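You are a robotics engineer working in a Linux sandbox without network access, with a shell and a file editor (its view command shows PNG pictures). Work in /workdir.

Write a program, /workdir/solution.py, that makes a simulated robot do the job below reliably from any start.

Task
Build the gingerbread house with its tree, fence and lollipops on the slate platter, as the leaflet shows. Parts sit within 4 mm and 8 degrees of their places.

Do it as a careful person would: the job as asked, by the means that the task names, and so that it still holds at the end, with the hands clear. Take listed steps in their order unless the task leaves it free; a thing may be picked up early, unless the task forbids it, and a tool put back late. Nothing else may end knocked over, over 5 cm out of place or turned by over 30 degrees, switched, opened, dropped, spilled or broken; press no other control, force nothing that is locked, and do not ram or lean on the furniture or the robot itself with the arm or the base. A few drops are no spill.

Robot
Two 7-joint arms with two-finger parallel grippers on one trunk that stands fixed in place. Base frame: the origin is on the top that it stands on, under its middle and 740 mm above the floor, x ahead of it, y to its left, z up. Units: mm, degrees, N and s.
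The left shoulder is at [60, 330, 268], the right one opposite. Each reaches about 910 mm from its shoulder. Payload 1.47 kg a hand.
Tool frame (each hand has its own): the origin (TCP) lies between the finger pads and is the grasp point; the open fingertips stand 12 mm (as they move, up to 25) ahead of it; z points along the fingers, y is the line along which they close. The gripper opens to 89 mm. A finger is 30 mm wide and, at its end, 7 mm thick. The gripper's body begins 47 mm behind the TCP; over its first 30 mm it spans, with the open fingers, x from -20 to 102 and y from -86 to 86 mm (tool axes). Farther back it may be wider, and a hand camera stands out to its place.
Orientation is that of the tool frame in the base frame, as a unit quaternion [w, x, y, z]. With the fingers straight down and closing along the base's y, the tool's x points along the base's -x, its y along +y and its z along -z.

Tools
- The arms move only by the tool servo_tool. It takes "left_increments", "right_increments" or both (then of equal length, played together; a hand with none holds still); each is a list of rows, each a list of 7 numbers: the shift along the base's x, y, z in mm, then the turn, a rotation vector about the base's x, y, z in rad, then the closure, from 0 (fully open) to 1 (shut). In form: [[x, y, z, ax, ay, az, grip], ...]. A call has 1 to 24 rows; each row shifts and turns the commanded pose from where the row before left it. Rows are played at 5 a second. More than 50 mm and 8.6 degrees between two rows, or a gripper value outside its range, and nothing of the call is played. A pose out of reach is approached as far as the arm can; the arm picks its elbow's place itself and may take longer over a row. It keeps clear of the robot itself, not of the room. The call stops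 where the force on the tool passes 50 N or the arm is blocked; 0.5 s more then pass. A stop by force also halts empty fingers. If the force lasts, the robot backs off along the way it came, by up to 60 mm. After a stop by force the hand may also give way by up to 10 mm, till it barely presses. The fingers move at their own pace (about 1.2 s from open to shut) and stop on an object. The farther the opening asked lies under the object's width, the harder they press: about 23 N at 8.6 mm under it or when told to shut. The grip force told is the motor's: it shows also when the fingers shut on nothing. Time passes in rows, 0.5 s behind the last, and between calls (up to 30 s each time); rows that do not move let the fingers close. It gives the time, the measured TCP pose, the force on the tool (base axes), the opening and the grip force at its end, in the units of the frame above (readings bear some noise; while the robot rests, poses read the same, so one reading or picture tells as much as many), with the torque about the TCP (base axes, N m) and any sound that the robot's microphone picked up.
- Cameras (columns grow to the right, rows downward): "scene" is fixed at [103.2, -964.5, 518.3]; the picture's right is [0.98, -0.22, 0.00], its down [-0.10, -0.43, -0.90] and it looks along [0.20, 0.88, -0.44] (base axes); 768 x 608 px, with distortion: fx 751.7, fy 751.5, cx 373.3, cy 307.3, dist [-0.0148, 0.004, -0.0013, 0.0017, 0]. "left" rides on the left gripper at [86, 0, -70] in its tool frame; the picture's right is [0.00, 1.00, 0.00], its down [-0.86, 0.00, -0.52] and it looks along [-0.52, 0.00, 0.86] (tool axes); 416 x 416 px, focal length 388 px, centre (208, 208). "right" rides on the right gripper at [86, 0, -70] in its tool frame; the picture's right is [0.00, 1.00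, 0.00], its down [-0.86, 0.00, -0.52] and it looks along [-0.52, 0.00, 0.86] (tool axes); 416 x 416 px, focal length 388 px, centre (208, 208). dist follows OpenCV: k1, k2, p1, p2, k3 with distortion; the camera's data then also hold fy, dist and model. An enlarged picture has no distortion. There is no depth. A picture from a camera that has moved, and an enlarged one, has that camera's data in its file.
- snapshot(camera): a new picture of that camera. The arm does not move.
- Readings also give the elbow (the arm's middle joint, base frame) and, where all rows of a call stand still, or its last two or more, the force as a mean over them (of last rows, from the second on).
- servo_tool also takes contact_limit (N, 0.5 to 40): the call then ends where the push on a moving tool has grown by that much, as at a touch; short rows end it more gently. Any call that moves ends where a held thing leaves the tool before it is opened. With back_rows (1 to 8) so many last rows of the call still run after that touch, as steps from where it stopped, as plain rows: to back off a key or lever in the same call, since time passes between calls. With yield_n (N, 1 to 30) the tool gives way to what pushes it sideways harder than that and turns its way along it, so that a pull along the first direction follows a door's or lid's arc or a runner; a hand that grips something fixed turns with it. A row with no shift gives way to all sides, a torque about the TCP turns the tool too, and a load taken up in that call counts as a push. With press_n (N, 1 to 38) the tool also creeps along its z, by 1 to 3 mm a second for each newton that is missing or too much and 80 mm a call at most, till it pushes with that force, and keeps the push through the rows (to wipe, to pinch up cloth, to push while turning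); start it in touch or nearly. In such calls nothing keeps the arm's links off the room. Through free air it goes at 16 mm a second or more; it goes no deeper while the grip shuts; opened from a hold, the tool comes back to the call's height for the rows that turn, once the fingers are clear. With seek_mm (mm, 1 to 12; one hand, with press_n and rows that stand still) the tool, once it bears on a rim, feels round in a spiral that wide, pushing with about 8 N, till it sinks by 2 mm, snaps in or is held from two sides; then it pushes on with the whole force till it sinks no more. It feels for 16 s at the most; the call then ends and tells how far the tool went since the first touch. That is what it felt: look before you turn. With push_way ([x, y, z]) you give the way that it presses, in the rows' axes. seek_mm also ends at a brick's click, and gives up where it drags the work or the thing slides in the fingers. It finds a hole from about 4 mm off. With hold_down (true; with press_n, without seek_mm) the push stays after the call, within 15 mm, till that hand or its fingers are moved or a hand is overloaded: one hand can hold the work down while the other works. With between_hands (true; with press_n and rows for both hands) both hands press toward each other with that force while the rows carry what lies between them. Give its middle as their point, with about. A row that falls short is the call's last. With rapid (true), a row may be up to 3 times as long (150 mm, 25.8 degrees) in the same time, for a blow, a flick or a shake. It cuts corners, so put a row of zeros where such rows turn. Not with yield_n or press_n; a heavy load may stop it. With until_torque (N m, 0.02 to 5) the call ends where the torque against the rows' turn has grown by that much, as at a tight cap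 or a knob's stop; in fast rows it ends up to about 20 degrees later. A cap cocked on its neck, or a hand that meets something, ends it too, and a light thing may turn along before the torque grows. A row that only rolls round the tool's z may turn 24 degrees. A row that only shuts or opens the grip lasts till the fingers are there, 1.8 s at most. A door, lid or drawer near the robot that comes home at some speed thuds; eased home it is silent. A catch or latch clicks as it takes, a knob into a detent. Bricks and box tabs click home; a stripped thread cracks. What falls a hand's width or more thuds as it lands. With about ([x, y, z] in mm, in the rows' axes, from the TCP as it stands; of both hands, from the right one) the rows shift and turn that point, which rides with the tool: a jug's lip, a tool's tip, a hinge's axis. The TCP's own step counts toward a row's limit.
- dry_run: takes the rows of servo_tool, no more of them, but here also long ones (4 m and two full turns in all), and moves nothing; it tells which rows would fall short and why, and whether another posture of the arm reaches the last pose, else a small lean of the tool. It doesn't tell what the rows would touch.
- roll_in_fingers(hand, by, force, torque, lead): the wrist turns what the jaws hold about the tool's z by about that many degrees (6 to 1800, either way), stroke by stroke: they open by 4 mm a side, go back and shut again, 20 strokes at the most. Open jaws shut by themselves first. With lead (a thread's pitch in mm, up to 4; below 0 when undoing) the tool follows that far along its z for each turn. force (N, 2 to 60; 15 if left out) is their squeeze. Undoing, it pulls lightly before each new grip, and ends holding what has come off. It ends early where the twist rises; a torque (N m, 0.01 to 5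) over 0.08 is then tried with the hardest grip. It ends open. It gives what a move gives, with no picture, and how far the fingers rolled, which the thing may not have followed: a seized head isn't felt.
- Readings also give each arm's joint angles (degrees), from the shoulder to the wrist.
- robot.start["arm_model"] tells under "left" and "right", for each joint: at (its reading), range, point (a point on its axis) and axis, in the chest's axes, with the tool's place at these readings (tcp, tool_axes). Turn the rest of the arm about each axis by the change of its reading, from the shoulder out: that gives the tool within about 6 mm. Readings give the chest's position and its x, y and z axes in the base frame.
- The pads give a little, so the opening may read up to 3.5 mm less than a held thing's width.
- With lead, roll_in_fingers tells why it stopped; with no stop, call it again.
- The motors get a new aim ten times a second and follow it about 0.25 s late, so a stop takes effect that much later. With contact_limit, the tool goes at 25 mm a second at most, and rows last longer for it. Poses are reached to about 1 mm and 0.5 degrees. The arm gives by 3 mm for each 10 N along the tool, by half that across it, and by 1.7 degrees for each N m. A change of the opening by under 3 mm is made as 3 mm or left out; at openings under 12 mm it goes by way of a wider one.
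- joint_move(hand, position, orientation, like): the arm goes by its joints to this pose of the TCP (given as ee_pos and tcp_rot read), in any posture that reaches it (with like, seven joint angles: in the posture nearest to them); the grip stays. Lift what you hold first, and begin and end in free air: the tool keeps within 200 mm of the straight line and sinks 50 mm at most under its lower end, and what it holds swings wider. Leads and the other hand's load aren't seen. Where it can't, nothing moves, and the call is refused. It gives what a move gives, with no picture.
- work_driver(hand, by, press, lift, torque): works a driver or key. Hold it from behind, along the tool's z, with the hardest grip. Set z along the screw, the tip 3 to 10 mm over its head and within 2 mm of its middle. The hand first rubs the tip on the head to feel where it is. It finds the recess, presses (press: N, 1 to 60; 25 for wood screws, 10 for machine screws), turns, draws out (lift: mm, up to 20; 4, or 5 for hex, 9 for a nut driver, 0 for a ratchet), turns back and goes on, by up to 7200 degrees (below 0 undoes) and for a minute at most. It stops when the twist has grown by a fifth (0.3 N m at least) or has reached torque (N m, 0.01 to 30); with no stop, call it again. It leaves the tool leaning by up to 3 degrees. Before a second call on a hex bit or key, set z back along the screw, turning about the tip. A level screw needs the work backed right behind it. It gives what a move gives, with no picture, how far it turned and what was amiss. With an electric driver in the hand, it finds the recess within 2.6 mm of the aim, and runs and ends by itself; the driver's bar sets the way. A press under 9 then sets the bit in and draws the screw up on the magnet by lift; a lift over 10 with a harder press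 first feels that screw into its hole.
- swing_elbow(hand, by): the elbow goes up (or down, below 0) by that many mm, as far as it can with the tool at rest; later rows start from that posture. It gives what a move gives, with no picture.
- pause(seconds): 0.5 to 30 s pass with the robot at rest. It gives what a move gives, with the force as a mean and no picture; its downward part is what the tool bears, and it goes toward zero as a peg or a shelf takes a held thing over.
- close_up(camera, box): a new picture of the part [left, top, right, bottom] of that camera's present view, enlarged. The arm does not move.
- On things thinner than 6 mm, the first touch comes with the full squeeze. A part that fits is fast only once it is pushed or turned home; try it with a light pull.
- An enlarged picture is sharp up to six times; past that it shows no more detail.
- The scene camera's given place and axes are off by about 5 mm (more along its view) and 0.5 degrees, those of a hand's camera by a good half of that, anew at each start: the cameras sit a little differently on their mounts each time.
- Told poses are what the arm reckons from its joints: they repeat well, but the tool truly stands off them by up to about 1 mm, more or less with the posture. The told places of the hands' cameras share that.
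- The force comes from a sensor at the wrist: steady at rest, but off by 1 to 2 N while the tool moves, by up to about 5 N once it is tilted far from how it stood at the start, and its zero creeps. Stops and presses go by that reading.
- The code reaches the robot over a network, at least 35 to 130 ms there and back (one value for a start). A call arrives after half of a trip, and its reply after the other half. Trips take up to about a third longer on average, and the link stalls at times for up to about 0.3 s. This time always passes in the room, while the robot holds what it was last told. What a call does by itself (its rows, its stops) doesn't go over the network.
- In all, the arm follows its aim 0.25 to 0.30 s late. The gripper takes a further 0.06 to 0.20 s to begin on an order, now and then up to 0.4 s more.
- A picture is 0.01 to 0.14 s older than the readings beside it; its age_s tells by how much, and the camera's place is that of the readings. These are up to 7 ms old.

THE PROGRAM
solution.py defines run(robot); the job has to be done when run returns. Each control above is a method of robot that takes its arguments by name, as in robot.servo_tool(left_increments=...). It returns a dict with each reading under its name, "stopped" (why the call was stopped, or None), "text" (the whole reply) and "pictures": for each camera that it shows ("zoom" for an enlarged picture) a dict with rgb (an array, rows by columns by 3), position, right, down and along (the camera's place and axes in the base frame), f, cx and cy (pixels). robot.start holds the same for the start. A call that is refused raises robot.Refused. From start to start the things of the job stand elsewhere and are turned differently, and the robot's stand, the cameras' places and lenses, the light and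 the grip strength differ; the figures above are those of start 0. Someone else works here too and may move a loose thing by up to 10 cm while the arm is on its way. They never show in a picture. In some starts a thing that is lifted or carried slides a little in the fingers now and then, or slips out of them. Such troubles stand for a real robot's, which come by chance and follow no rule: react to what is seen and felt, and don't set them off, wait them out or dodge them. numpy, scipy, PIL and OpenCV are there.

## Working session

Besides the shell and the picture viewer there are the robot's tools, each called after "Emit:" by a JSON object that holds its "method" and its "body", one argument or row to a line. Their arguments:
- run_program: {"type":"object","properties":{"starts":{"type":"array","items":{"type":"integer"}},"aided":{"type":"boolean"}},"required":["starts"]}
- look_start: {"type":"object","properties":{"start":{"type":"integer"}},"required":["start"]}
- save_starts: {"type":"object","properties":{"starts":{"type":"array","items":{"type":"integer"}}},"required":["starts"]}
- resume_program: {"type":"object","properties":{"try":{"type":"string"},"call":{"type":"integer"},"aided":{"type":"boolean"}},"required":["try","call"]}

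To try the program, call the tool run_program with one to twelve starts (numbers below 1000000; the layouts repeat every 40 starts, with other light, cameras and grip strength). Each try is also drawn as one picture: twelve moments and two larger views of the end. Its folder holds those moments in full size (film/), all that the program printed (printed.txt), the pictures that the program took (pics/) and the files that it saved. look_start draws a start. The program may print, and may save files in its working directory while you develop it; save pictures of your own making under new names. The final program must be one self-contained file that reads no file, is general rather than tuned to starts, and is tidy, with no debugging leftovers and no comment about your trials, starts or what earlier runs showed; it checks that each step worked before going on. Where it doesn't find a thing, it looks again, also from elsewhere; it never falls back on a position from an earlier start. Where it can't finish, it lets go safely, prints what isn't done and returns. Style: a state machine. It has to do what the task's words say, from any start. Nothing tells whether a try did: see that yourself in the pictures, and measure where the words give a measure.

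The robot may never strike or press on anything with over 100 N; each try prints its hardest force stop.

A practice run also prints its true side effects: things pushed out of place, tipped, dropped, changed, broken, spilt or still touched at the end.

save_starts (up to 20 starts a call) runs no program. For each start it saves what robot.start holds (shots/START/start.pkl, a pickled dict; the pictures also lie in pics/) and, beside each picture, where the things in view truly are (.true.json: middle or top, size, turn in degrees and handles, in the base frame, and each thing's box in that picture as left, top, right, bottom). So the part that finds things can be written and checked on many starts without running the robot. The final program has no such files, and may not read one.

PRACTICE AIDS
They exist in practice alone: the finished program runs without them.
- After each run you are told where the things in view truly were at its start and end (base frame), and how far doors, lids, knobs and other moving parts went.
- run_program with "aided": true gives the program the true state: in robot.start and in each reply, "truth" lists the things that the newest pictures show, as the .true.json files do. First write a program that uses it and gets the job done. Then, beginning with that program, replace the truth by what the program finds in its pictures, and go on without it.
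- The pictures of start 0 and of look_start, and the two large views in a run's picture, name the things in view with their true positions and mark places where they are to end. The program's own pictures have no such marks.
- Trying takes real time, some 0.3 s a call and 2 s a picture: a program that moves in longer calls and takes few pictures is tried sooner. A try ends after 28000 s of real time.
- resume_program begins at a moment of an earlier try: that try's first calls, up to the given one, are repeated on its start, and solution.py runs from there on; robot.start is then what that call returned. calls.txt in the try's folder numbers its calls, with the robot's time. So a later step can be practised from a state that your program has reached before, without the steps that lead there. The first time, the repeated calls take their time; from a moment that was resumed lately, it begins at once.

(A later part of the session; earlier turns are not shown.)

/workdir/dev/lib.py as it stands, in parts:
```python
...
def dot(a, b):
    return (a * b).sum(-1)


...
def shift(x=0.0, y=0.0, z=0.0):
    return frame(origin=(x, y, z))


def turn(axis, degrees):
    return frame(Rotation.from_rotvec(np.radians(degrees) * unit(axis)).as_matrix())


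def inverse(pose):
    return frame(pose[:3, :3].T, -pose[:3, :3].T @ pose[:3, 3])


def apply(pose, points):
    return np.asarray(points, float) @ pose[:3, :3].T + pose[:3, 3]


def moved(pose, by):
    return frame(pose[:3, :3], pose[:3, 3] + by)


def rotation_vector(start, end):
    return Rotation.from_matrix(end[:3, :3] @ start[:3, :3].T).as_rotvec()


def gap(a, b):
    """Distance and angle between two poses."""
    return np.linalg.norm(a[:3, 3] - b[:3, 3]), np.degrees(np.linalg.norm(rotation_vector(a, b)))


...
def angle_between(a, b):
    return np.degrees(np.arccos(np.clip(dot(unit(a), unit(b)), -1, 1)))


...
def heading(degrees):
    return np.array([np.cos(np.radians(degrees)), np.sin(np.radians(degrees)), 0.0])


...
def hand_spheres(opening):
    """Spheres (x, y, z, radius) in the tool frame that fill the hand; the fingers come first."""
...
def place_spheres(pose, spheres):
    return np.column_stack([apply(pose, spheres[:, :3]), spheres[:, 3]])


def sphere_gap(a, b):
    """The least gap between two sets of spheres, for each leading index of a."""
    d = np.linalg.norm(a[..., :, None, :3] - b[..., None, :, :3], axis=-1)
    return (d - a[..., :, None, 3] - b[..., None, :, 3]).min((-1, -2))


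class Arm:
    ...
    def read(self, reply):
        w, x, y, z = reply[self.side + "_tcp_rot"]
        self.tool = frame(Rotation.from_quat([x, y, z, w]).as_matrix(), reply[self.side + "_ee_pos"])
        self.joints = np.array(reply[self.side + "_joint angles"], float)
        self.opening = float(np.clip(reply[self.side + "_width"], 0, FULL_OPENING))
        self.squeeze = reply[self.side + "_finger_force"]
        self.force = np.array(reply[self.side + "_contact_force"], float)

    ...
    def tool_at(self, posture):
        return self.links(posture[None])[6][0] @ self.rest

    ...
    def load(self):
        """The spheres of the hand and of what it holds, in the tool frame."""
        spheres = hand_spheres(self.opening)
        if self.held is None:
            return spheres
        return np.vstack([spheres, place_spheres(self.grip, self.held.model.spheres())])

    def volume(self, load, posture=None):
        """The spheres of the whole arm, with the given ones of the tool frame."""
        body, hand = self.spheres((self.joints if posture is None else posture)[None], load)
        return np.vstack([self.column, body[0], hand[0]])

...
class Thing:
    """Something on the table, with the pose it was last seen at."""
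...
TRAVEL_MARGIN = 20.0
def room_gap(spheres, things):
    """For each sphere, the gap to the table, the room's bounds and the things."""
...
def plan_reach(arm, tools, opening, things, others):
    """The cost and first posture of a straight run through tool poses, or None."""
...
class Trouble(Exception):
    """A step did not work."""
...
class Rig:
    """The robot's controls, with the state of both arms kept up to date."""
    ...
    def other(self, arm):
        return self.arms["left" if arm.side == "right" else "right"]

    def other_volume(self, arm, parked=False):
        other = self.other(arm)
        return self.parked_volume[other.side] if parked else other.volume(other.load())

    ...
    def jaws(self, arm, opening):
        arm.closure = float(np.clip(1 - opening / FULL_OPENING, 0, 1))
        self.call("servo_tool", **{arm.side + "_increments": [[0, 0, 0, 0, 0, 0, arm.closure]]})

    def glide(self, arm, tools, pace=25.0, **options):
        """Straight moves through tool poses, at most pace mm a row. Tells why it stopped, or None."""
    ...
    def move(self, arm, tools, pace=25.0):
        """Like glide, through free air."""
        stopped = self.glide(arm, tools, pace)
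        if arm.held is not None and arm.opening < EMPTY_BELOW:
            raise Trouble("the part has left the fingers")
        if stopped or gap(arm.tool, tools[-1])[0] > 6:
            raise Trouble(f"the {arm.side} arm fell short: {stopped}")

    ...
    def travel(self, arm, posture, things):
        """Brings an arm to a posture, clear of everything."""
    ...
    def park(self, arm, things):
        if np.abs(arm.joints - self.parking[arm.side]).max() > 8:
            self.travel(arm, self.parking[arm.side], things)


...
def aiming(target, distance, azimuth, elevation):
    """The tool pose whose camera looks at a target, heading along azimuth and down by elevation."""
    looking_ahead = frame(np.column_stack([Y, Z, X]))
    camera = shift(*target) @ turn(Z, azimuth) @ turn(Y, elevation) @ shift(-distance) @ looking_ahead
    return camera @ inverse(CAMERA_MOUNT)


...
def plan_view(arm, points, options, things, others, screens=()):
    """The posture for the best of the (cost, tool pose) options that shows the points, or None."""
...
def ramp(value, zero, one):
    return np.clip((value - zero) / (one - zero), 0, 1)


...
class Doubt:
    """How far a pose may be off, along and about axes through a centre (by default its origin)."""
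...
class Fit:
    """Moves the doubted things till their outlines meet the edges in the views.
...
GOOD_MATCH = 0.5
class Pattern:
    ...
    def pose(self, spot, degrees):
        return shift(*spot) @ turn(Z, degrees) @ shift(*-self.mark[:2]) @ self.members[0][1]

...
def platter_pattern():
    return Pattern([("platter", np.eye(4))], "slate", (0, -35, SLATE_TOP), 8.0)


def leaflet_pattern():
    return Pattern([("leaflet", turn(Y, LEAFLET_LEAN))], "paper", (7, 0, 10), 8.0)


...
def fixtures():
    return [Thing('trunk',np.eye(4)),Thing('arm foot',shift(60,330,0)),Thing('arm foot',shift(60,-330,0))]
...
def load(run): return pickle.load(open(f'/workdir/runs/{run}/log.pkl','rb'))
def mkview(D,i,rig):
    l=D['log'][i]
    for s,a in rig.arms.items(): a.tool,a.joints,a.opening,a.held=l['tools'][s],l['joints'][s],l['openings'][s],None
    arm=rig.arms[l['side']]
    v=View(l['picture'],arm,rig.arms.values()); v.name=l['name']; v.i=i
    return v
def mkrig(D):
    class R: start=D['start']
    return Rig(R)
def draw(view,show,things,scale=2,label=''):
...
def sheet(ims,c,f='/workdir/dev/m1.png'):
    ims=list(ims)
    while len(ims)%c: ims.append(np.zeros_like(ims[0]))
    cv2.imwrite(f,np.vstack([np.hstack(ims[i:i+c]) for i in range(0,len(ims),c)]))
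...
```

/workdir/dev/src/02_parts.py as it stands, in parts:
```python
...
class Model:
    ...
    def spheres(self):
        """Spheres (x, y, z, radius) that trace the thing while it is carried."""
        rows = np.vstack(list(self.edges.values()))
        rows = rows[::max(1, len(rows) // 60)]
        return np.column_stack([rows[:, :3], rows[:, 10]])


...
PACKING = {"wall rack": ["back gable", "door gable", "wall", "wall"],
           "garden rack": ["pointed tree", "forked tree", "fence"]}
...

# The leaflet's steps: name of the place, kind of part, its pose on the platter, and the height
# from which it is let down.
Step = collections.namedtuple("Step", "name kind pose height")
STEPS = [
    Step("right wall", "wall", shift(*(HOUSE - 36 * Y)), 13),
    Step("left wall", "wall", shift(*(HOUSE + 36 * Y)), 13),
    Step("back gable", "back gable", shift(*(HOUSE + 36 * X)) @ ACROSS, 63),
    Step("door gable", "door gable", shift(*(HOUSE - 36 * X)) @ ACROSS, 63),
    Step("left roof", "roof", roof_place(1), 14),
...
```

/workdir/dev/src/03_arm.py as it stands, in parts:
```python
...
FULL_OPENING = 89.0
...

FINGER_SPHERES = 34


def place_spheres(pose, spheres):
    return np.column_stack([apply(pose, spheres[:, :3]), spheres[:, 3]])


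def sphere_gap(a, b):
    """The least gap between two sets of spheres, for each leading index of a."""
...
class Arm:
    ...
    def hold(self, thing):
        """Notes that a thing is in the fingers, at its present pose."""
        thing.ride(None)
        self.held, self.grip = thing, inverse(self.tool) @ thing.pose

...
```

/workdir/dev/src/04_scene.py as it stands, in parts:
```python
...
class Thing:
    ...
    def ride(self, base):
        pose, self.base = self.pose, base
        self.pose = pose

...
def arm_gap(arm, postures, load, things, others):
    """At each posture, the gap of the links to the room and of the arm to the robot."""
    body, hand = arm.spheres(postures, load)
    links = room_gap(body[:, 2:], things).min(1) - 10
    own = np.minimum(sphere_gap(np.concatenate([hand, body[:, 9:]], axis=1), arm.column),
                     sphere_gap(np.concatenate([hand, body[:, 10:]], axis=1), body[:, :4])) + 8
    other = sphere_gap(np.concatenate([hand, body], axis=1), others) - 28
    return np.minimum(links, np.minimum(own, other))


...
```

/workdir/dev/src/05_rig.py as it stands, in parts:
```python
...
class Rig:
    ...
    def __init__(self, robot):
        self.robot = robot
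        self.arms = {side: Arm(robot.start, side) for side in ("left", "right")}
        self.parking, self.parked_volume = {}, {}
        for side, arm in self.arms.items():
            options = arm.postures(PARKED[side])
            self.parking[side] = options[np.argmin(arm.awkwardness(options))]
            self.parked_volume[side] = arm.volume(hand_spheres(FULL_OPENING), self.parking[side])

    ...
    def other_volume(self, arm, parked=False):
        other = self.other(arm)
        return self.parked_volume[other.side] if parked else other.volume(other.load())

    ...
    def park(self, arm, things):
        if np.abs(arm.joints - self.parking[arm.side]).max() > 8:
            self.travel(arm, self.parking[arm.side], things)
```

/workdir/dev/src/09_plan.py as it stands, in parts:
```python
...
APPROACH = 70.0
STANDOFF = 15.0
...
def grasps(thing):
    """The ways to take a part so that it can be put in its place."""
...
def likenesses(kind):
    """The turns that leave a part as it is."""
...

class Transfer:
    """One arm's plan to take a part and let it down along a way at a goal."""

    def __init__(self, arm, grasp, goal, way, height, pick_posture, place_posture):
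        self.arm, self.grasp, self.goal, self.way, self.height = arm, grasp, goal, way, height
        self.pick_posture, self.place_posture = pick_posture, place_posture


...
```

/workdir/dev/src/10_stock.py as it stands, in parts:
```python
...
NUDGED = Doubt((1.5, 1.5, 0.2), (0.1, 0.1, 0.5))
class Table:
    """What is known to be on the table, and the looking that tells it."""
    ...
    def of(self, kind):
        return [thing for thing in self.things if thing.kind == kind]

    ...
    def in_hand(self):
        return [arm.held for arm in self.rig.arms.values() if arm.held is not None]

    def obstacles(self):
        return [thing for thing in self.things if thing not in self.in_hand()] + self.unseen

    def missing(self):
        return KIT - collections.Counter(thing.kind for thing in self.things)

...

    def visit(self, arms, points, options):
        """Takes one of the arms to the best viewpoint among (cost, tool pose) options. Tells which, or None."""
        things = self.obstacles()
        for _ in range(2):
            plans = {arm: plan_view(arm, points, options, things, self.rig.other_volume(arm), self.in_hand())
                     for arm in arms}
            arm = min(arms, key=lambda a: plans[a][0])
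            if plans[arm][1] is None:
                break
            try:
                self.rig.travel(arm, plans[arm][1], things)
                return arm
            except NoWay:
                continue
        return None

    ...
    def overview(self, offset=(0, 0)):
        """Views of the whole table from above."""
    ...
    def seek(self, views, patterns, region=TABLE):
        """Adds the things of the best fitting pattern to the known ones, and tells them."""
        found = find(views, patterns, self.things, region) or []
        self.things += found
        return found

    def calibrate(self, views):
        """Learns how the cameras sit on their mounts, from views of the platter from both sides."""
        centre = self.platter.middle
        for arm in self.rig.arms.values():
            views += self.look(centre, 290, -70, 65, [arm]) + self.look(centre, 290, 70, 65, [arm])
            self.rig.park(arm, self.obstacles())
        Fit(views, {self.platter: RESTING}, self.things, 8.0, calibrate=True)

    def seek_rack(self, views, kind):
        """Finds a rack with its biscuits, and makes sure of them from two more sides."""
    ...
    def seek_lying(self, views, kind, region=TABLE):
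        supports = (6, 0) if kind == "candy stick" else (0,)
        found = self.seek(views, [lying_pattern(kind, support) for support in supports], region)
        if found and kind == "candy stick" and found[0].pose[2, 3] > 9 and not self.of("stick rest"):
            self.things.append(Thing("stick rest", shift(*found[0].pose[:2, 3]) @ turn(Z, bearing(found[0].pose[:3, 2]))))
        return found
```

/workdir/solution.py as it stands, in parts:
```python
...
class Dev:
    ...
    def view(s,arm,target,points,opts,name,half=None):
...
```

```bash
cd /workdir/dev && python3 - <<'EOF'
def sub(f,a,b,n=1):
    s=open(f).read(); assert a in s,(f,a); open(f,'w').write(s.replace(a,b,n))
sub('src/02_parts.py','''# The leaflet's steps: name of the place, kind of part, its pose on the platter, and the height
# from which it is let down.
Step = collections.namedtuple("Step", "name kind pose height")
''','''
class Step:
    """A step of the leaflet: a kind of part, its pose on the platter and the height it is let down from."""

    def __init__(self, name, kind, pose, height):
        self.name, self.kind, self.pose, self.height = name, kind, pose, height


''')
s=open('src/09_plan.py').read()
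s=s[:s.index('class Transfer')]+'''def misfit(thing, goal):
    """By how many mm and degrees a part is off a goal."""
    distance = np.linalg.norm(thing.middle - Thing(thing.kind, goal).middle)
    if thing.kind == "lollipop":
        return distance, angle_between(thing.pose[:3, 2], goal[:3, 2])
    if thing.kind == "candy stick":
        return distance, min(angle_between(thing.pose[:3, 2], s * goal[:3, 2]) for s in (-1, 1))
    return distance, min(gap(thing.pose, goal @ likeness)[1] for likeness in likenesses(thing.kind))


class Landing:
    """A pose on a base (or on the table) to which a part is let down from a height."""

    def __init__(self, kind, pose, height, base=None):
        self.ghost, self.height = Thing(kind, pose, base), height

    @property
    def way(self):
        return -self.ghost.pose[:3, 1] if self.ghost.kind == "roof" else -Z

    def above(self, height):
        return moved(self.ghost.pose, -height * self.way)


class Transfer:
    """One arm's plan to take a part and let it down at a landing."""

    def __init__(self, cost, arm, part, grasp, landing, pick_posture, place_posture):
        self.cost, self.arm, self.part, self.grasp, self.landing = cost, arm, part, grasp, landing
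        self.pick_posture, self.place_posture = pick_posture, place_posture


def plan_pick(rig, arm, pose, grasp, things):
    tool = pose @ grasp.tool
    return plan_reach(arm, [tool @ shift(z=-APPROACH), tool], grasp.opening, things, rig.other_volume(arm, True))


def plan_place(rig, arm, grasp, landing, things):
    tools = [landing.above(height) @ grasp.tool for height in (landing.height + STANDOFF, 0)]
    return plan_reach(arm, tools, grasp.width + 8, things, rig.other_volume(arm, True))


def plan_transfer(rig, part, options, landings, things):
    """The cheapest Transfer of a part, with one of the grasps, to one of the landings; or None."""
    rest = [t for t in things if t is not part]
    best, limit = None, np.inf
    for grasp, arm in itertools.product(sorted(options, key=lambda g: g.cost), rig.arms.values()):
        leans = [(angle_between((landing.ghost.pose @ grasp.tool)[:3, 2], -Z) / 50) ** 2 for landing in landings]
        if min(leans) > 2 or grasp.cost + min(leans) >= limit:
            continue
        pick = plan_pick(rig, arm, part.pose, grasp, things)
        for landing, lean in zip(landings, leans):
            if pick and lean <= 2 and grasp.cost + pick[0] + lean < limit:
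                place = plan_place(rig, arm, grasp, landing, rest)
                if place and grasp.cost + pick[0] + lean + place[0] < limit:
                    best = Transfer(grasp.cost + pick[0] + lean + place[0], arm, part, grasp, landing, pick[1], place[1])
                    limit = best.cost - 0.05
    return best
'''
open('src/09_plan.py','w').write(s)
sub('src/10_stock.py','''    def visit(self, arms, points, options):
        """Takes one of the arms to the best viewpoint among (cost, tool pose) options. Tells which, or None."""
        things = self.obstacles()
        for _ in range(2):
            plans = {arm: plan_view(arm, points, options, things, self.rig.other_volume(arm), self.in_hand())
                     for arm in arms}
''','''    def visit(self, arms, points, options, sweep=(0, 0, 0)):
        """Takes one of the arms to the best viewpoint among (cost, tool pose) options. Tells which, or None.

        Room is left for the other arm to move by sweep.
        """
        things = self.obstacles()
        for _ in range(2):
            plans = {}
            for arm in arms:
                others = self.rig.other_volume(arm)
                others = np.vstack([others, others + (*sweep, 0)]) if any(sweep) else others
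                plans[arm] = plan_view(arm, points, options, things, others, self.in_hand())
''')
EOF
cat > src/11_machine.py <<'EOF'
# ----------------------------------------------------------------------------- the state machine

BITE = 1.9          # the fingers are asked for this much less than a part's width: a gentle grip
MAX_FAILURES = 8


class Builder:
    """Each state is a method that returns the next state, or None at the end."""

    def __init__(self, robot):
        self.rig = Rig(robot)
        self.table = Table(self.rig)
        self.step = self.plan = self.suspect = None
        self.watching = False
        self.failures = collections.Counter()

    def run(self):
        state = self.survey
        while state is not None:
            try:
                state = state()
            except Trouble as trouble:
                print(f"{self.step.name if self.step else 'survey'}: {trouble}")
                self.failures[self.step] += 1
                state = self.recover if self.failures[self.step] < MAX_FAILURES else None

    def goal(self, step):
        return self.table.platter.pose @ step.pose

    def survey(self):
        table = self.table
        views = table.overview(25 * self.failures[None] * heading(100 * self.failures[None])[:2])
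        if not table.of("platter") and not table.seek(views, [platter_pattern()]):
            raise Trouble("the platter is not in sight")
        if table.unseen and table.seek(views, [leaflet_pattern()]):
            table.unseen = []
        table.calibrate(views)
        for kind in PACKING:
            if not table.of(kind):
                table.seek_rack(views, kind)
        for kind in list(table.missing().elements()):
            table.seek_lying(views, kind)
        if table.missing():
            raise Trouble(f"not in sight: {', '.join(table.missing())}")
        return self.choose

    def choose(self):
        table = self.table
        self.step = step = next((s for s in STEPS if all(thing.step is not s for thing in table.things)), None)
        if step is None:
            return self.inspect
        parts = [part for part in table.of(step.kind) if part.step is None]
        if not parts:
            return self.search
        landings = [Landing(step.kind, self.goal(step) @ likeness, step.height, table.platter)
                    for likeness in likenesses(step.kind)]
        plans = [plan_transfer(self.rig, part, grasps(part), landings, table.obstacles()) for part in parts]
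        self.plan = min(filter(None, plans), key=lambda plan: plan.cost, default=None)
        if self.plan is None:
            print("no plan for", step.name)
            return self.inspect
        return self.approach

    def approach(self):
        """Brings the hand over the part and makes sure of where that is."""
        rig, table, arm, part = self.rig, self.table, self.plan.arm, self.plan.part
        self.suspect = part.middle
        rig.park(rig.other(arm), table.obstacles())
        rig.jaws(arm, self.plan.grasp.opening)
        rig.travel(arm, self.plan.pick_posture, table.obstacles())
        seen = Thing(part.kind, part.pose)
        doubt = Doubt((3, 3, 0.4), (1, 1, 3))
        if Fit([table.picture(arm)], {seen: doubt}, [t for t in table.things if t is not part]).match[seen] < 0.4:
            raise Trouble("the part is not where it was")
        part.pose = seen.pose
        return self.pick

    def pick(self):
        rig, arm, part, grasp = self.rig, self.plan.arm, self.plan.part, self.plan.grasp
        tool = part.pose @ grasp.tool
        rig.move(arm, [tool @ shift(z=-APPROACH + 15)])
        rig.glide(arm, [tool], 4, contact_limit=5)
        if gap(arm.tool, tool)[0] > 3:
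            raise Trouble("the fingers met something on their way to the part")
        rig.jaws(arm, grasp.width - BITE)
        if arm.squeeze < SLACK_GRIP:
            raise Trouble("the fingers closed on nothing")
        arm.hold(part)
        return self.carry

    def carry(self):
        rig, arm, things = self.rig, self.plan.arm, self.table.obstacles()
        lifts = [moved(arm.tool, height * Z) for height in range(30, 130, 10)]
        free = [tool for tool in lifts if room_gap(place_spheres(tool, arm.load()), things).min() >= TRAVEL_MARGIN]
        rig.move(arm, free[:1] or lifts[:1], 12)
        rig.travel(arm, self.plan.place_posture, things)
        self.watching = False
        return self.align

    def watch(self, avoid):
        """Takes the free hand's camera to where it sees the part and its place, not from the avoided eyes' side."""
        table, arm, part, landing = self.table, self.plan.arm, self.plan.part, self.plan.landing
        target = (part.middle + landing.ghost.middle) / 2
        points = np.vstack([apply(part.pose, part.model.spheres()[:, :3]),
                            apply(table.platter.pose, table.platter.model.spheres()[::2, :3]) + 4 * Z])
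        options = []
        for azimuth, elevation, distance in itertools.product(range(-180, 180, 20), (20, 30, 45, 60), (240, 320)):
            cost = 2 * (1 - abs(dot(heading(azimuth), arm.tool[:3, 1]))) + abs(elevation - 30) / 40 + distance / 400
            cost += sum(5 * ramp(angle_between(heading(azimuth), (target - eye) * (X + Y)), 60, 20) for eye in avoid)
            options.append((cost, aiming(target, distance, azimuth, elevation)))
        self.watching = table.visit([self.rig.other(arm)], points[np.linalg.norm(points - target, axis=1) < 100],
                                    options, landing.ghost.middle - part.middle) is not None

    def measure(self):
        """Learns from both hands' cameras how the part sits in the fingers and where its place is."""
        table, arm, part = self.table, self.plan.arm, self.plan.part
        target = (part.middle + self.plan.landing.ghost.middle) / 2
        views, believed, platter = [table.picture(arm)], part.pose, table.platter.pose
        doubt = Doubt((3, 1, 4), (2, 5, 2), arm.tool[:3, :3], arm.tool[:3, 3])
        for _ in range(3):
            if not self.watching or len(views) > 1:
                self.watch([view.pose[:3, 3] for view in views[1:]])
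            if self.watching:
                views.append(table.picture(self.rig.other(arm), target, 95 if part.kind != "lollipop" else 70))
            for swing in (0, -12, 12):
                part.pose = arm.tool @ turn(Y, swing) @ inverse(arm.tool) @ believed
                table.platter.pose = platter
                fit = Fit(views, {table.platter: NUDGED, part: doubt}, table.things)
                if min(fit.match.values()) > GOOD_MATCH:
                    return arm.hold(part)
        part.pose, table.platter.pose = believed, platter
        raise Trouble("the part or the platter is not seen as expected")

    def align(self):
        arm, part, landing = self.plan.arm, self.plan.part, self.plan.landing
        for _ in range(5):
            self.measure()
            distance, angle = gap(part.pose, landing.above(landing.height))
            if distance < 1.5 and angle < 1.5:
                return self.insert
            self.rig.move(arm, [landing.above(landing.height) @ inverse(arm.grip)], 6)
        raise Trouble("the part does not line up with its place")

    def insert(self):
        arm, part, landing = self.plan.arm, self.plan.part, self.plan.landing
        tools = [landing.above(height) @ inverse(arm.grip) for height in (landing.height - 3, -3)]
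        self.rig.glide(arm, tools, 1.3, contact_limit=4)
        self.measure()
        distance, angle = misfit(part, landing.ghost.pose)
        if distance > 3 or angle > 5:
            raise Trouble("the part did not go home")
        return self.release

    def release(self):
        rig, arm, part = self.rig, self.plan.arm, self.plan.part
        arm.held = None
        part.ride(self.table.platter)
        rig.jaws(arm, self.plan.grasp.width + 8)
        rig.move(arm, [arm.tool @ shift(z=-APPROACH)], 12)
        return self.check

    def check(self):
        table, arm, part = self.table, self.plan.arm, self.plan.part
        views = [table.picture(arm), table.picture(self.rig.other(arm), part.middle, 95)]
        fit = Fit(views, {table.platter: NUDGED, part: Doubt(2, 4)}, table.things)
        part.step = self.step
        return self.choose

    def recover(self):
        rig, table = self.rig, self.table
        for arm in rig.arms.values():
            if arm.held is not None and arm.squeeze >= SLACK_GRIP:
                landing = self.plan.landing
                rig.move(arm, [moved(arm.tool, -max(landing.height - dot(landing.ghost.middle - arm.held.middle, landing.way), 0) * landing.way)], 6)
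                self.watching = False
                return self.align
        return self.search if self.step else self.survey

    def search(self):
        return None

    def inspect(self):
        for arm in self.rig.arms.values():
            self.rig.park(arm, self.table.obstacles())
        return None


def run(robot):
    Builder(robot).run()
EOF
cat > x/dev.py <<'EOF'
import pickle, time, sys
class Rec:
    def __init__(s,robot): s._r=robot; s.start=robot.start; s.Refused=robot.Refused; s.calls=[]; s.last=None; s.time=0
    def __getattr__(s,n):
        f=getattr(s._r,n)
        def g(**a):
            try: r=f(**a)
            except s.Refused as e: s.calls.append((n,a,str(e))); note('REFUSED',n,str(e)[:150]); raise
            s.calls.append((n,a,{k:v for k,v in r.items() if k not in('pictures','truth')})); s.last=r; s.time=r.get('time',s.time)
            if r.get('stopped') and 'contact_limit' not in a: note('STOPPED',n,r['stopped'][:150])
            return r
        return g
LOG=[]; FITS=[]; NOTES=[]; B=None
def note(*a): NOTES.append('%4d %4.0f '%(len(B.rig.robot.calls),B.rig.robot.time)+' '.join(str(x) for x in a))
_print=print
def print(*a,**k): note('PRINT',*a); _print(*a,**k)
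np.set_printoptions(precision=1,suppress=True,linewidth=200)
_picture=Table.picture
def picture(s,arm,*a,**k):
    v=_picture(s,arm,*a,**k); r=s.rig.robot.last; A=s.rig.arms
    v.i=len(LOG)
    LOG.append(dict(name=B.state+' '+(B.step.name if B.step else ''),side=arm.side,picture=next(iter(r['pictures'].values())),truth=r.get('truth'),call=len(s.rig.robot.calls),
        tools={k:a.tool for k,a in A.items()},joints={k:a.joints for k,a in A.items()},openings={k:a.opening for k,a in A.items()},corr={k:a.correction for k,a in A.items()},
        things=[(t.kind,t.pose.copy(),t.step and t.step.name) for t in s.things],held={k:(None if a.held is None else s.things.index(a.held),a.grip) for k,a in A.items()}))
    return v
Table.picture=picture
_fit=Fit.__init__
def fit_init(s,views,doubts,things,*a,**k):
    before=[t.pose for t in doubts]; _fit(s,views,doubts,things,*a,**k)
    if sys._getframe(1).f_code.co_name=='settle': return
    FITS.append(dict(state=B.state,views=[v.i for v in views],poses=[v.pose for v in views],things=[(t.kind,t.pose.copy()) for t in s.things],n=len(doubts),before=before,match=list(s.match.values())))
    out=[]
    for t,b in zip(doubts,before):
        ax=doubts[t].axes
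        out.append('%s m%.2f/%d %s %s'%(t.kind[:7],s.match[t],s.seen[t],(t.middle-Thing(t.kind,b).middle)@ax,np.degrees(rotation_vector(b,t.pose))@ax) if t.kind!='platter' else 'P m%.2f/%d %s'%(s.match[t],s.seen[t],(t.pose-b)[:2,3]))
    note('   fit#%d'%(len(FITS)-1),[v.i for v in views][-4:],' | '.join(out))
Fit.__init__=fit_init
def wrap(name):
    f=getattr(Builder,name)
    def g(s):
        s.state=name; t0=time.process_time()
        if name in('approach',): note('==',s.step.name,s.plan.arm.side,'cost %.1f'%s.plan.cost)
        try: return f(s)
        finally:
            x=''
            if s.plan and name in('pick','carry','insert','align'): a=s.plan.arm; x='open %.1f squeeze %.1f'%(a.opening,a.squeeze)
            if s.plan and name in('insert','check'): x+=' misfit %.1f %.1f'%misfit(s.plan.part,s.plan.landing.ghost.pose)
            dt=time.process_time()-t0
            if x or dt>8: note(name,x,'cpu %.0f'%dt)
    g.__name__=name
    setattr(Builder,name,g)
for n in [n for n,f in vars(Builder).items() if callable(f) and f.__code__.co_argcount==1 and n not in('run','measure')]: wrap(n)
def run(robot):
    global B
    robot=Rec(robot); B=Builder(robot); B.state=''
    try: B.run()
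    finally:
        open('notes.txt','w').write('\n'.join(NOTES)+'\n')
        pickle.dump(dict(start=robot.start,log=LOG,fits=FITS,calls=robot.calls),open('log.pkl','wb'))
EOF
cat > mk.sh <<'EOF'
cd /workdir; python3 dev/build.py dev/lib.py dev/x/truth.py dev/x/viz.py; python3 dev/build.py solution.py dev/x/dev.py $@; python3 -m py_compile solution.py && python3 -m pyflakes solution.py 2>/dev/null | head
EOF
sh mk.sh
```

```text
(no output)
```

Emit:
{"method": "run_program", "body": {
  "starts": [10],
  "aided": true
}}

```text
start 10: the program ran to its end; ended at 341 s after 192 calls; force stops 0; side effects: none; picture: runs/017_start10/film.png
truly, at the start (base frame, mm): slate platter middle [415.0, -314.0, 12.0], turned -96.0 degrees; gingerbread side wall middle [383.0, -75.0, 36.0], turned -89.0 degrees; gingerbread side wall middle [421.0, -74.0, 36.0], turned -89.0 degrees; gingerbread door gable middle [459.0, -74.0, 52.0], turned -89.0 degrees; gingerbread back gable middle [497.0, -73.0, 52.0], turned -89.0 degrees; gingerbread roof panel middle [282.0, -70.0, 11.0], turned -177.0 degrees; gingerbread roof panel middle [76.0, -531.0, 11.0], turned -15.0 degrees; striped candy stick middle [214.0, -252.0, 12.0], turned 5.0 degrees; forked tree biscuit middle [453.0, -534.0, 37.0], turned -93.0 degrees; pointed tree biscuit middle [491.0, -536.0, 45.0], turned -93.0 degrees; fence biscuit middle [415.0, -532.0, 26.0], turned -93.0 degrees; orange lollipop middle [266.0, -199.0, 6.0], turned 139.0 degrees; orange lollipop middle [241.0, -366.0, 6.0], turned 13.0 degrees; wall biscuit holder middle [440.0, -74.0, 9.0], turned -89.0 degrees; garden biscuit holder middle [434.0, -533.0, 12.0], turned -93.0 degrees; green biscuit cutter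 middle [380.0, 130.0, 16.0], turned 25.0 degrees
truly, at the end (base frame, mm): slate platter middle [415.0, -314.0, 12.0], turned -96.0 degrees; gingerbread side wall middle [434.0, -307.0, 40.0], turned -6.0 degrees; gingerbread side wall middle [442.0, -236.0, 40.0], turned 174.0 degrees; gingerbread door gable middle [403.0, -267.0, 56.0], turned -96.0 degrees; gingerbread back gable middle [473.0, -275.0, 56.0], turned -96.0 degrees; gingerbread roof panel middle [282.0, -70.0, 11.0], turned -177.0 degrees; gingerbread roof panel middle [76.0, -531.0, 11.0], turned -15.0 degrees; striped candy stick middle [214.0, -252.0, 12.0], turned 5.0 degrees; forked tree biscuit middle [453.0, -534.0, 37.0], turned -93.0 degrees; pointed tree biscuit middle [491.0, -536.0, 45.0], turned -93.0 degrees; fence biscuit middle [415.0, -532.0, 26.0], turned -93.0 degrees; orange lollipop middle [266.0, -199.0, 6.0], turned 139.0 degrees; orange lollipop middle [241.0, -366.0, 6.0], turned 13.0 degrees; stick rest middle [214.0, -252.0, 6.0], turned -85.0 degrees; wall biscuit holder middle [440.0, -74.0, 9.0], turned -89.0 degrees; gingerbread leaflet middle [637.0, -320.0, 133.0], turned -93.0 degrees
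left roof: no free way for the right arm
```

```bash
cd /workdir; cat runs/017_start10/notes.txt | cut -c1-190
```

```text
  37   74    fit#0 [6, 7, 8, 9] P m0.96/4689 [-0.5  1.7]
  49  117 survey  cpu 43
  49  117 == right wall right cost 0.4
  53  140    fit#1 [14] wall m0.75/210 [-1.2 -0.   0. ] [-0.  -0.2  0.4]
  56  147 pick open 4.8 squeeze 26.4 cpu 0
  60  154 carry open 4.8 squeeze 26.9 cpu 0
  66  163    fit#2 [15, 16] P m0.93/766 [-0.2  0.2] | wall m0.79/293 [ 0.6  0.  -0.1] [ 0.1 -0.3  0.7]
  71  168    fit#3 [17, 18] P m0.90/741 [ 0.1 -0.1] | wall m0.83/304 [ 0.2  0.1 -0.1] [-1.2  0.3 -0.6]
  71  168 align open 4.8 squeeze 26.1 cpu 1
  76  174    fit#4 [19, 20] P m0.89/718 [-0.2  0. ] | wall m0.72/245 [ 0.1 -0.5  0.3] [1.1 0.4 1.1]
  76  174 insert open 4.8 squeeze 25.6 misfit 1.2 1.3 cpu 0
  82  181    fit#5 [21, 22] P m0.87/954 [0.1 0.1] | wall m0.83/328 [-0.1 -0.  -1.4] [-0.6  0.8  0.7]
  82  181 check  misfit 2.6 0.4 cpu 0
  82  181 == left wall left cost 1.8
  87  190    fit#6 [23] wall m0.63/227 [ 0.5 -0.1  0. ] [-0.  -0.3  0.1]
  90  196 pick open 5.6 squeeze 7.6 cpu 0
  94  203 carry open 5.6 squeeze 7.0 cpu 0
  99  209    fit#7 [24, 25] P m0.94/434 [-0.6  0.1] | wall m0.95/276 [-0.8  0.3  0.1] [-0.2  0.   0.1]
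 104  214    fit#8 [26, 27] P m0.95/427 [-0.1 -0.1] | wall m0.93/290 [ 0.2 -0.  -0.1] [-0.1  0.  -0.1]
 104  214 align open 5.6 squeeze 7.5 cpu 1
 109  220    fit#9 [28, 29] P m0.93/402 [0.  0.1] | wall m0.71/308 [ 0.  -0.2 -0.6] [-0.2 -0.2  0.4]
 109  220 insert open 5.6 squeeze 7.4 misfit 0.7 0.4 cpu 0
 115  226    fit#10 [30, 31] P m0.90/474 [-0.1  0.1] | wall m0.81/364 [-0.1  0.2  0. ] [-0.1  0.4  0.5]
 115  226 check  misfit 0.6 0.4 cpu 0
 115  226 == back gable right cost 0.2
 121  237    fit#11 [32] back ga m0.91/235 [-0.9  0.1 -0. ] [-0.  -0.5  0.5]
 124  244 pick open 5.2 squeeze 26.5 cpu 0
 127  248 carry open 5.2 squeeze 26.4 cpu 0
 133  256    fit#12 [33, 34] P m0.85/417 [-0.   0.4] | back ga m0.79/252 [-1.2  0.6 -0.4] [-0.4  0.1  0.4]
 138  261    fit#13 [35, 36] P m0.84/411 [0.1 0. ] | back ga m0.77/237 [ 0.1 -0.   0. ] [0.4 0.  0.2]
 138  261 align open 5.2 squeeze 26.1 cpu 1
 145  276    fit#14 [37, 38] P m0.94/309 [-0. -0.] | back ga m0.61/186 [0.2 0.3 0.5] [-0.2 -0.1 -0.2]
 145  276 insert open 5.2 squeeze 26.6 misfit 0.5 0.3 cpu 0
 151  282    fit#15 [39, 40] P m0.84/438 [0. 0.] | back ga m0.75/268 [-0.1  0.1 -0.1] [ 0.1 -0.3  0.4]
 151  282 check  misfit 0.7 0.4 cpu 0
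 151  282 == door gable right cost 0.2
 157  291    fit#16 [41] door ga m0.93/257 [-1.  -0.1  0. ] [ 0.1 -0.4  0.4]
 160  298 pick open 5.2 squeeze 26.7 cpu 0
 163  302 carry open 5.2 squeeze 26.8 cpu 0
 169  309    fit#17 [42, 43] P m0.87/593 [ 0.5 -0.3] | door ga m0.71/243 [-0.6  0.4 -0.1] [0.1 0.1 0.3]
 174  314    fit#18 [44, 45] P m0.91/598 [0.1 0. ] | door ga m0.63/191 [0.1 0.2 0.4] [-0.  -0.4  0.2]
 174  314 align open 5.2 squeeze 26.3 cpu 1
 181  329    fit#19 [46, 47] P m0.97/527 [ 0.2 -0.1] | door ga m0.66/224 [-0.5 -0.1 -0.4] [0.4 0.3 0.2]
 181  329 insert open 4.8 squeeze 26.2 misfit 1.2 0.5 cpu 0
 187  336    fit#20 [48, 49] P m0.86/595 [-0.   0.2] | door ga m0.72/289 [ 0.5 -0.2 -0.5] [ 0.1 -0.4  0.5]
 187  336 check  misfit 1.1 0.9 cpu 0
 187  336 == left roof left cost 0.7
 188  336 REFUSED joint_move it found no way there; nothing moved
 189  336 REFUSED joint_move it found no way there; nothing moved
 190  336 REFUSED joint_move it found no way there; nothing moved
 192  341 REFUSED joint_move it found no way there; nothing moved
 192  341 PRINT left roof: no free way for the right arm
```

```bash
cd /workdir/dev; cat > t7.py <<'EOF'
from lib import *
D=load(sys.argv[1]); rig=mkrig(D); C=D['calls']
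for i,(n,a,r) in enumerate(C):
    if isinstance(r,dict):
        if 'left_ee_pos' in r:
            for arm in rig.arms.values(): arm.read(r)
    elif n=='joint_move':
        arm=rig.arms[a['hand']]; q=np.array(a['like']); path=np.linspace(arm.joints,q,13)
        body,hand=arm.spheres(path,hand_spheres(arm.opening))
        print(i,arm.side,arm.joints,'->',q,'tool',arm.tool[:3,3],np.array(a['position']),'other at',rig.other(arm).tool[:3,3],rig.other(arm).joints)
        print('  other',sphere_gap(np.concatenate([hand,body],1),rig.other_volume(arm)).round())
        print('  own',np.minimum(sphere_gap(np.concatenate([hand, body[:, 9:]], axis=1), arm.column),sphere_gap(np.concatenate([hand, body[:, 10:]], axis=1), body[:, :4])).round())
        tr=fixtures()[0]; print('  trunk',(tr.distance(body[...,:3])-body[...,3]).min(1).round())
        tips=np.array([arm.tool_at(x)[:3,3] for x in path]); print('  z',tips[:,2].round(),'astray',np.linalg.norm(tips-np.linspace(tips[0],tips[-1],13),axis=1).max().round())
print(rig.arms['right'].limits)
EOF
python3 t7.py 017_start10
```

```text
187 right [  9.1 -19.8   1.5 146.9   0.2  52.7 106. ] -> [-37.42 -31.06  -0.68 117.17  -0.35  93.89 -28.  ] tool [ 401.3 -266.8  170.4] [ 300.01 -519.98  400.  ] other at [ 224.3 -200.3  203.9] [ 69.5   8.6  13.9 118.9 -53.4  46.8 -80.8]
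  other [52. 50. 49. 47. 46. 44. 43. 41. 40. 40. 39. 39. 39.]
  own [148. 155. 161. 167. 173. 180. 186. 191. 197. 203. 208. 214. 219.]
  trunk [188. 188. 188. 188. 185. 180. 174. 169. 162. 156. 150. 143. 136.]
  z [170. 189. 208. 227. 246. 265. 285. 305. 324. 344. 363. 382. 400.] astray 52.0
188 right [  9.1 -19.8   1.5 146.9   0.2  52.7 106. ] -> [-37.42 -31.06  -0.68 117.17  -0.35  93.89 -28.  ] tool [ 401.3 -266.8  170.4] [ 300.01 -519.98  400.  ] other at [ 224.3 -200.3  203.9] [ 69.5   8.6  13.9 118.9 -53.4  46.8 -80.8]
  other [52. 50. 49. 47. 46. 44. 43. 41. 40. 40. 39. 39. 39.]
  own [148. 155. 161. 167. 173. 180. 186. 191. 197. 203. 208. 214. 219.]
  trunk [188. 188. 188. 188. 185. 180. 174. 169. 162. 156. 150. 143. 136.]
  z [170. 189. 208. 227. 246. 265. 285. 305. 324. 344. 363. 382. 400.] astray 52.0
189 right [  9.1 -19.8   1.5 146.9   0.2  52.7 106. ] -> [-20.3  -15.35  -2.21 130.5  -15.8   85.4   66.67] tool [ 401.3 -266.8  170.4] [ 316.76 -505.78  238.84] other at [ 224.3 -200.3  203.9] [ 69.5   8.6  13.9 118.9 -53.4  46.8 -80.8]
  other [52. 51. 50. 49. 48. 47. 46. 45. 44. 43. 42. 41. 41.]
  own [148. 152. 155. 159. 162. 166. 169. 173. 176. 179. 183. 186. 189.]
  trunk [188. 188. 188. 188. 188. 188. 188. 188. 188. 188. 187. 188. 188.]
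  z [170. 174. 178. 182. 187. 192. 198. 204. 210. 217. 224. 231. 239.] astray 25.0
191 right [-10.6 -16.1  -1.6 139.1  30.8  87.7  55.7] -> [-37.42 -31.06  -0.68 117.17  -0.35  93.89 -28.  ] tool [ 337.2 -261.6  221.3] [ 300.01 -519.98  400.  ] other at [ 224.3 -200.4  203.9] [ 69.5   8.6  13.9 118.9 -53.4  46.8 -80.8]
  other [44. 43. 42. 42. 41. 40. 40. 39. 39. 39. 39. 39. 39.]
  own [168. 173. 177. 182. 186. 190. 195. 199. 203. 207. 211. 215. 219.]
  trunk [188. 187. 184. 181. 177. 173. 169. 164. 159. 154. 148. 142. 136.]
  z [221. 232. 244. 256. 269. 283. 297. 313. 329. 346. 363. 381. 400.] astray 36.0
[[-175.  175.]
 [ -75.  118.]
 [-175.  175.]
 [  -3.  181.]
 [-175.  175.]
 [ -95.  178.]
 [-175.  175.]]
```

```bash
cd /workdir; ls runs/017_start10/film; python3 -c "
import cv2,glob
f=sorted(glob.glob('runs/017_start10/film/*'))
print(f[-3:])
im=cv2.imread('runs/017_start10/film.png'); cv2.imwrite('dev/m1.png',im[600:])"
```

```text
00_0s.png
01_20s.png
02_40s.png
03_60s.png
04_88s.png
05_115s.png
06_153s.png
07_181s.png
08_212s.png
09_248s.png
10_296s.png
11_341s.png
['runs/017_start10/film/09_248s.png', 'runs/017_start10/film/10_296s.png', 'runs/017_start10/film/11_341s.png']
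```

```bash
cd /workdir/dev; ls ../runs/*/jm.pkl; cat > t8.py <<'EOF'
from lib import *
G=[('col',slice(0,9)),('sh',slice(9,11)),('up',slice(11,14)),('elb',slice(14,16)),('fore',slice(16,20)),('wr',slice(20,22)),('fing',slice(22,56)),('hand',slice(56,None))]
def pairs(arm,qs,other,oq,op=89,oop=89):
    H=hand_spheres(op); O=other.volume(hand_spheres(oop),oq)
    A=np.array([arm.volume(H,q) for q in qs])
    d=np.linalg.norm(A[:,:,None,:3]-O[None,None,:,:3],axis=-1)-A[:,:,None,3]-O[None,None,:,3]
    d=d.min(0)
    return sorted((round(d[a,b].min()),na,nb) for na,a in G for nb,b in G)[:3]
rows=[]
for f in glob.glob('../runs/*/jm.pkl'):
    D=pickle.load(open(f,'rb')); rig=mkrig(D)
    for r in D['out']:
        arm=rig.arms[r['side']]
        if r['f']['other'].min()>60: continue
        p=pairs(arm,np.linspace(r['a'],r['b'],13),rig.other(arm),r['o']); pe=pairs(arm,[r['b']],rig.other(arm),r['o'])
        ok=r['ok'] and np.abs(r['got']-r['b']).max()<15
        rows.append((tuple(sorted(p[0][1:])),p[0][0],ok,r['ok'],pe[0][0]))
import collections
by=collections.defaultdict(list)
for k,g,ok,rok,ge in rows: by[k].append((g,ok,rok,ge))
for k,v in by.items(): print(k,'ok',sorted(g for g,ok,_,_ in v if ok)[:12],'bad',sorted((g,ge,'R' if not r else 'p') for g,ok,r,ge in v if not ok))
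D=load('017_start10'); rig=mkrig(D)
print(pairs(rig.arms['right'],[np.array([-20.3,-15.35,-2.21,130.5,-15.8,85.4,66.67])],rig.arms['left'],np.array([69.5,8.6,13.9,118.9,-53.4,46.8,-80.8])))
EOF
python3 t8.py
```

```text
../runs/015_start10/jm.pkl
('elb', 'fore') ok [9, 12, 29, 35, 49, 49, 51, 52, 54, 55, 57, 59] bad []
('hand', 'hand') ok [15, 39, 40, 40, 41, 42, 53, 55, 56, 57] bad []
('fore', 'fore') ok [19, 28, 29, 32] bad []
('elb', 'elb') ok [44] bad []
('fore', 'hand') ok [13, 50, 51] bad []
('wr', 'wr') ok [45, 47] bad []
('hand', 'up') ok [30, 31, 32] bad [(25, 25, 'R')]
('elb', 'hand') ok [29, 29] bad []
('fing', 'hand') ok [53] bad []
('hand', 'sh') ok [13, 59] bad []
('fore', 'wr') ok [9, 19] bad []
[(27, 'sh', 'hand'), (57, 'col', 'hand'), (71, 'sh', 'fing')]
```

```bash
cd /workdir/dev; python3 - <<'EOF'
def sub(f,a,b,n=1):
    s=open(f).read(); assert a in s,(f,a); open(f,'w').write(s.replace(a,b,n))
sub('src/03_arm.py','''FINGER_SPHERES = 34
''','''FINGER_SPHERES = 34
OPEN_HAND = hand_spheres(FULL_OPENING)


def widened(load):
    """A hand's spheres, and those of what it holds, with the hand open: so the robot keeps its arms apart."""
    return np.vstack([OPEN_HAND, load[len(OPEN_HAND):]])
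''')
sub('src/04_scene.py','body, hand = arm.spheres(postures, load)\n    links','body, hand = arm.spheres(postures, widened(load))\n    links')
sub('src/04_scene.py','others) - 28','others) - 34')
sub('src/05_rig.py','arm.volume(hand_spheres(FULL_OPENING), self.parking[side])','arm.volume(OPEN_HAND, self.parking[side])')
sub('src/05_rig.py','other.volume(other.load())','other.volume(widened(other.load()))')
sub('src/05_rig.py','''        if np.abs(arm.joints - self.parking[arm.side]).max() > 8:
            self.travel(arm, self.parking[arm.side], things)
''','''        """Takes an arm out of the way; the other one goes first where it bars the way."""
        other = self.other(arm)
        if np.abs(arm.joints - self.parking[arm.side]).max() > 8:
            try:
                self.travel(arm, self.parking[arm.side], things)
            except NoWay:
                self.travel(other, self.parking[other.side], things)
                self.travel(arm, self.parking[arm.side], things)
''')
sub('src/11_machine.py','''        part.step = self.step
        return self.choose
''','''        part.step = self.step
        self.rig.park(self.rig.other(arm), table.obstacles())
        return self.choose
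''')
EOF
cat > vf.py <<'EOF'
from lib import *
# vf.py RUN SCALE COLS fit numbers...
D=load(sys.argv[1]); rig=mkrig(D); ims=[]
for n in map(int,sys.argv[4:]):
    F=D['fits'][n]; T=[Thing(k,p) for k,p in F['things']]
    for i,p in zip(F['views'],F['poses']):
        v=mkview(D,i,rig); v.pose=p
        ims.append(draw(v,T[:F['n']],T,float(sys.argv[2]),'#%d %d %s'%(n,i,v.name)))
sheet(ims,int(sys.argv[3]))
EOF
sh mk.sh; python3 vf.py 017_start10 1.5 2 4 5 && echo ok
```

```text
ok
```

Emit:
{"method": "run_program", "body": {
  "starts": [10],
  "aided": true
}}

```text
start 10: the program ran to its end; ended at 482 s after 296 calls; force stops 0; side effects: house ridge is still touched; picture: runs/018_start10/film.png
truly, at the start (base frame, mm): slate platter middle [415.0, -314.0, 12.0], turned -96.0 degrees; gingerbread side wall middle [383.0, -75.0, 36.0], turned -89.0 degrees; gingerbread side wall middle [421.0, -74.0, 36.0], turned -89.0 degrees; gingerbread door gable middle [459.0, -74.0, 52.0], turned -89.0 degrees; gingerbread back gable middle [497.0, -73.0, 52.0], turned -89.0 degrees; gingerbread roof panel middle [282.0, -70.0, 11.0], turned -177.0 degrees; gingerbread roof panel middle [76.0, -531.0, 11.0], turned -15.0 degrees; striped candy stick middle [214.0, -252.0, 12.0], turned 5.0 degrees; forked tree biscuit middle [453.0, -534.0, 37.0], turned -93.0 degrees; pointed tree biscuit middle [491.0, -536.0, 45.0], turned -93.0 degrees; fence biscuit middle [415.0, -532.0, 26.0], turned -93.0 degrees; orange lollipop middle [266.0, -199.0, 6.0], turned 139.0 degrees; orange lollipop middle [241.0, -366.0, 6.0], turned 13.0 degrees; wall biscuit holder middle [440.0, -74.0, 9.0], turned -89.0 degrees; garden biscuit holder middle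 [434.0, -533.0, 12.0], turned -93.0 degrees; green biscuit cutter middle [380.0, 130.0, 16.0], turned 25.0 degrees
truly, at the end (base frame, mm): slate platter middle [415.0, -314.0, 12.0], turned -96.0 degrees; gingerbread side wall middle [434.0, -308.0, 40.0], turned -6.0 degrees; gingerbread side wall middle [441.0, -236.0, 40.0], turned 174.0 degrees; gingerbread door gable middle [402.0, -268.0, 56.0], turned -96.0 degrees; gingerbread back gable middle [474.0, -276.0, 56.0], turned -96.0 degrees; gingerbread roof panel middle [442.0, -241.0, 90.0], turned 84.0 degrees; gingerbread roof panel middle [436.0, -304.0, 90.0], turned 84.0 degrees; striped candy stick middle [375.0, -26.0, 232.0], turned 40.0 degrees; forked tree biscuit middle [453.0, -534.0, 37.0], turned -93.0 degrees; pointed tree biscuit middle [491.0, -536.0, 45.0], turned -93.0 degrees; fence biscuit middle [415.0, -532.0, 26.0], turned -93.0 degrees; orange lollipop middle [266.0, -199.0, 6.0], turned 139.0 degrees; orange lollipop middle [241.0, -366.0, 6.0], turned 13.0 degrees; wall biscuit holder middle [440.0, -74.0, 9.0], turned -89.0 degrees; orange biscuit cutter middle [295.0, 70.0, 16.0], turned -21.0 degrees; green biscuit cutter middle [380.0, 130.0, 16.0], turned 25.0 degrees
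candy stick: no free way for the right arm
solution.py:893: RuntimeWarning: Mean of empty slice.
  cost += 4 * hidden(eye, points, [*things, *screens], np.vstack([hand, others])).mean()
  ret = ret.dtype.type(ret / rcount)
candy stick: the part or the platter is not seen as expected
candy stick: the part or the platter is not seen as expected
candy stick: the part or the platter is not seen as expected
candy stick: the part or the platter is not seen as expected
candy stick: the part or the platter is not seen as expected
candy stick: the part or the platter is not seen as expected
candy stick: the part or the platter is not seen as expected
```

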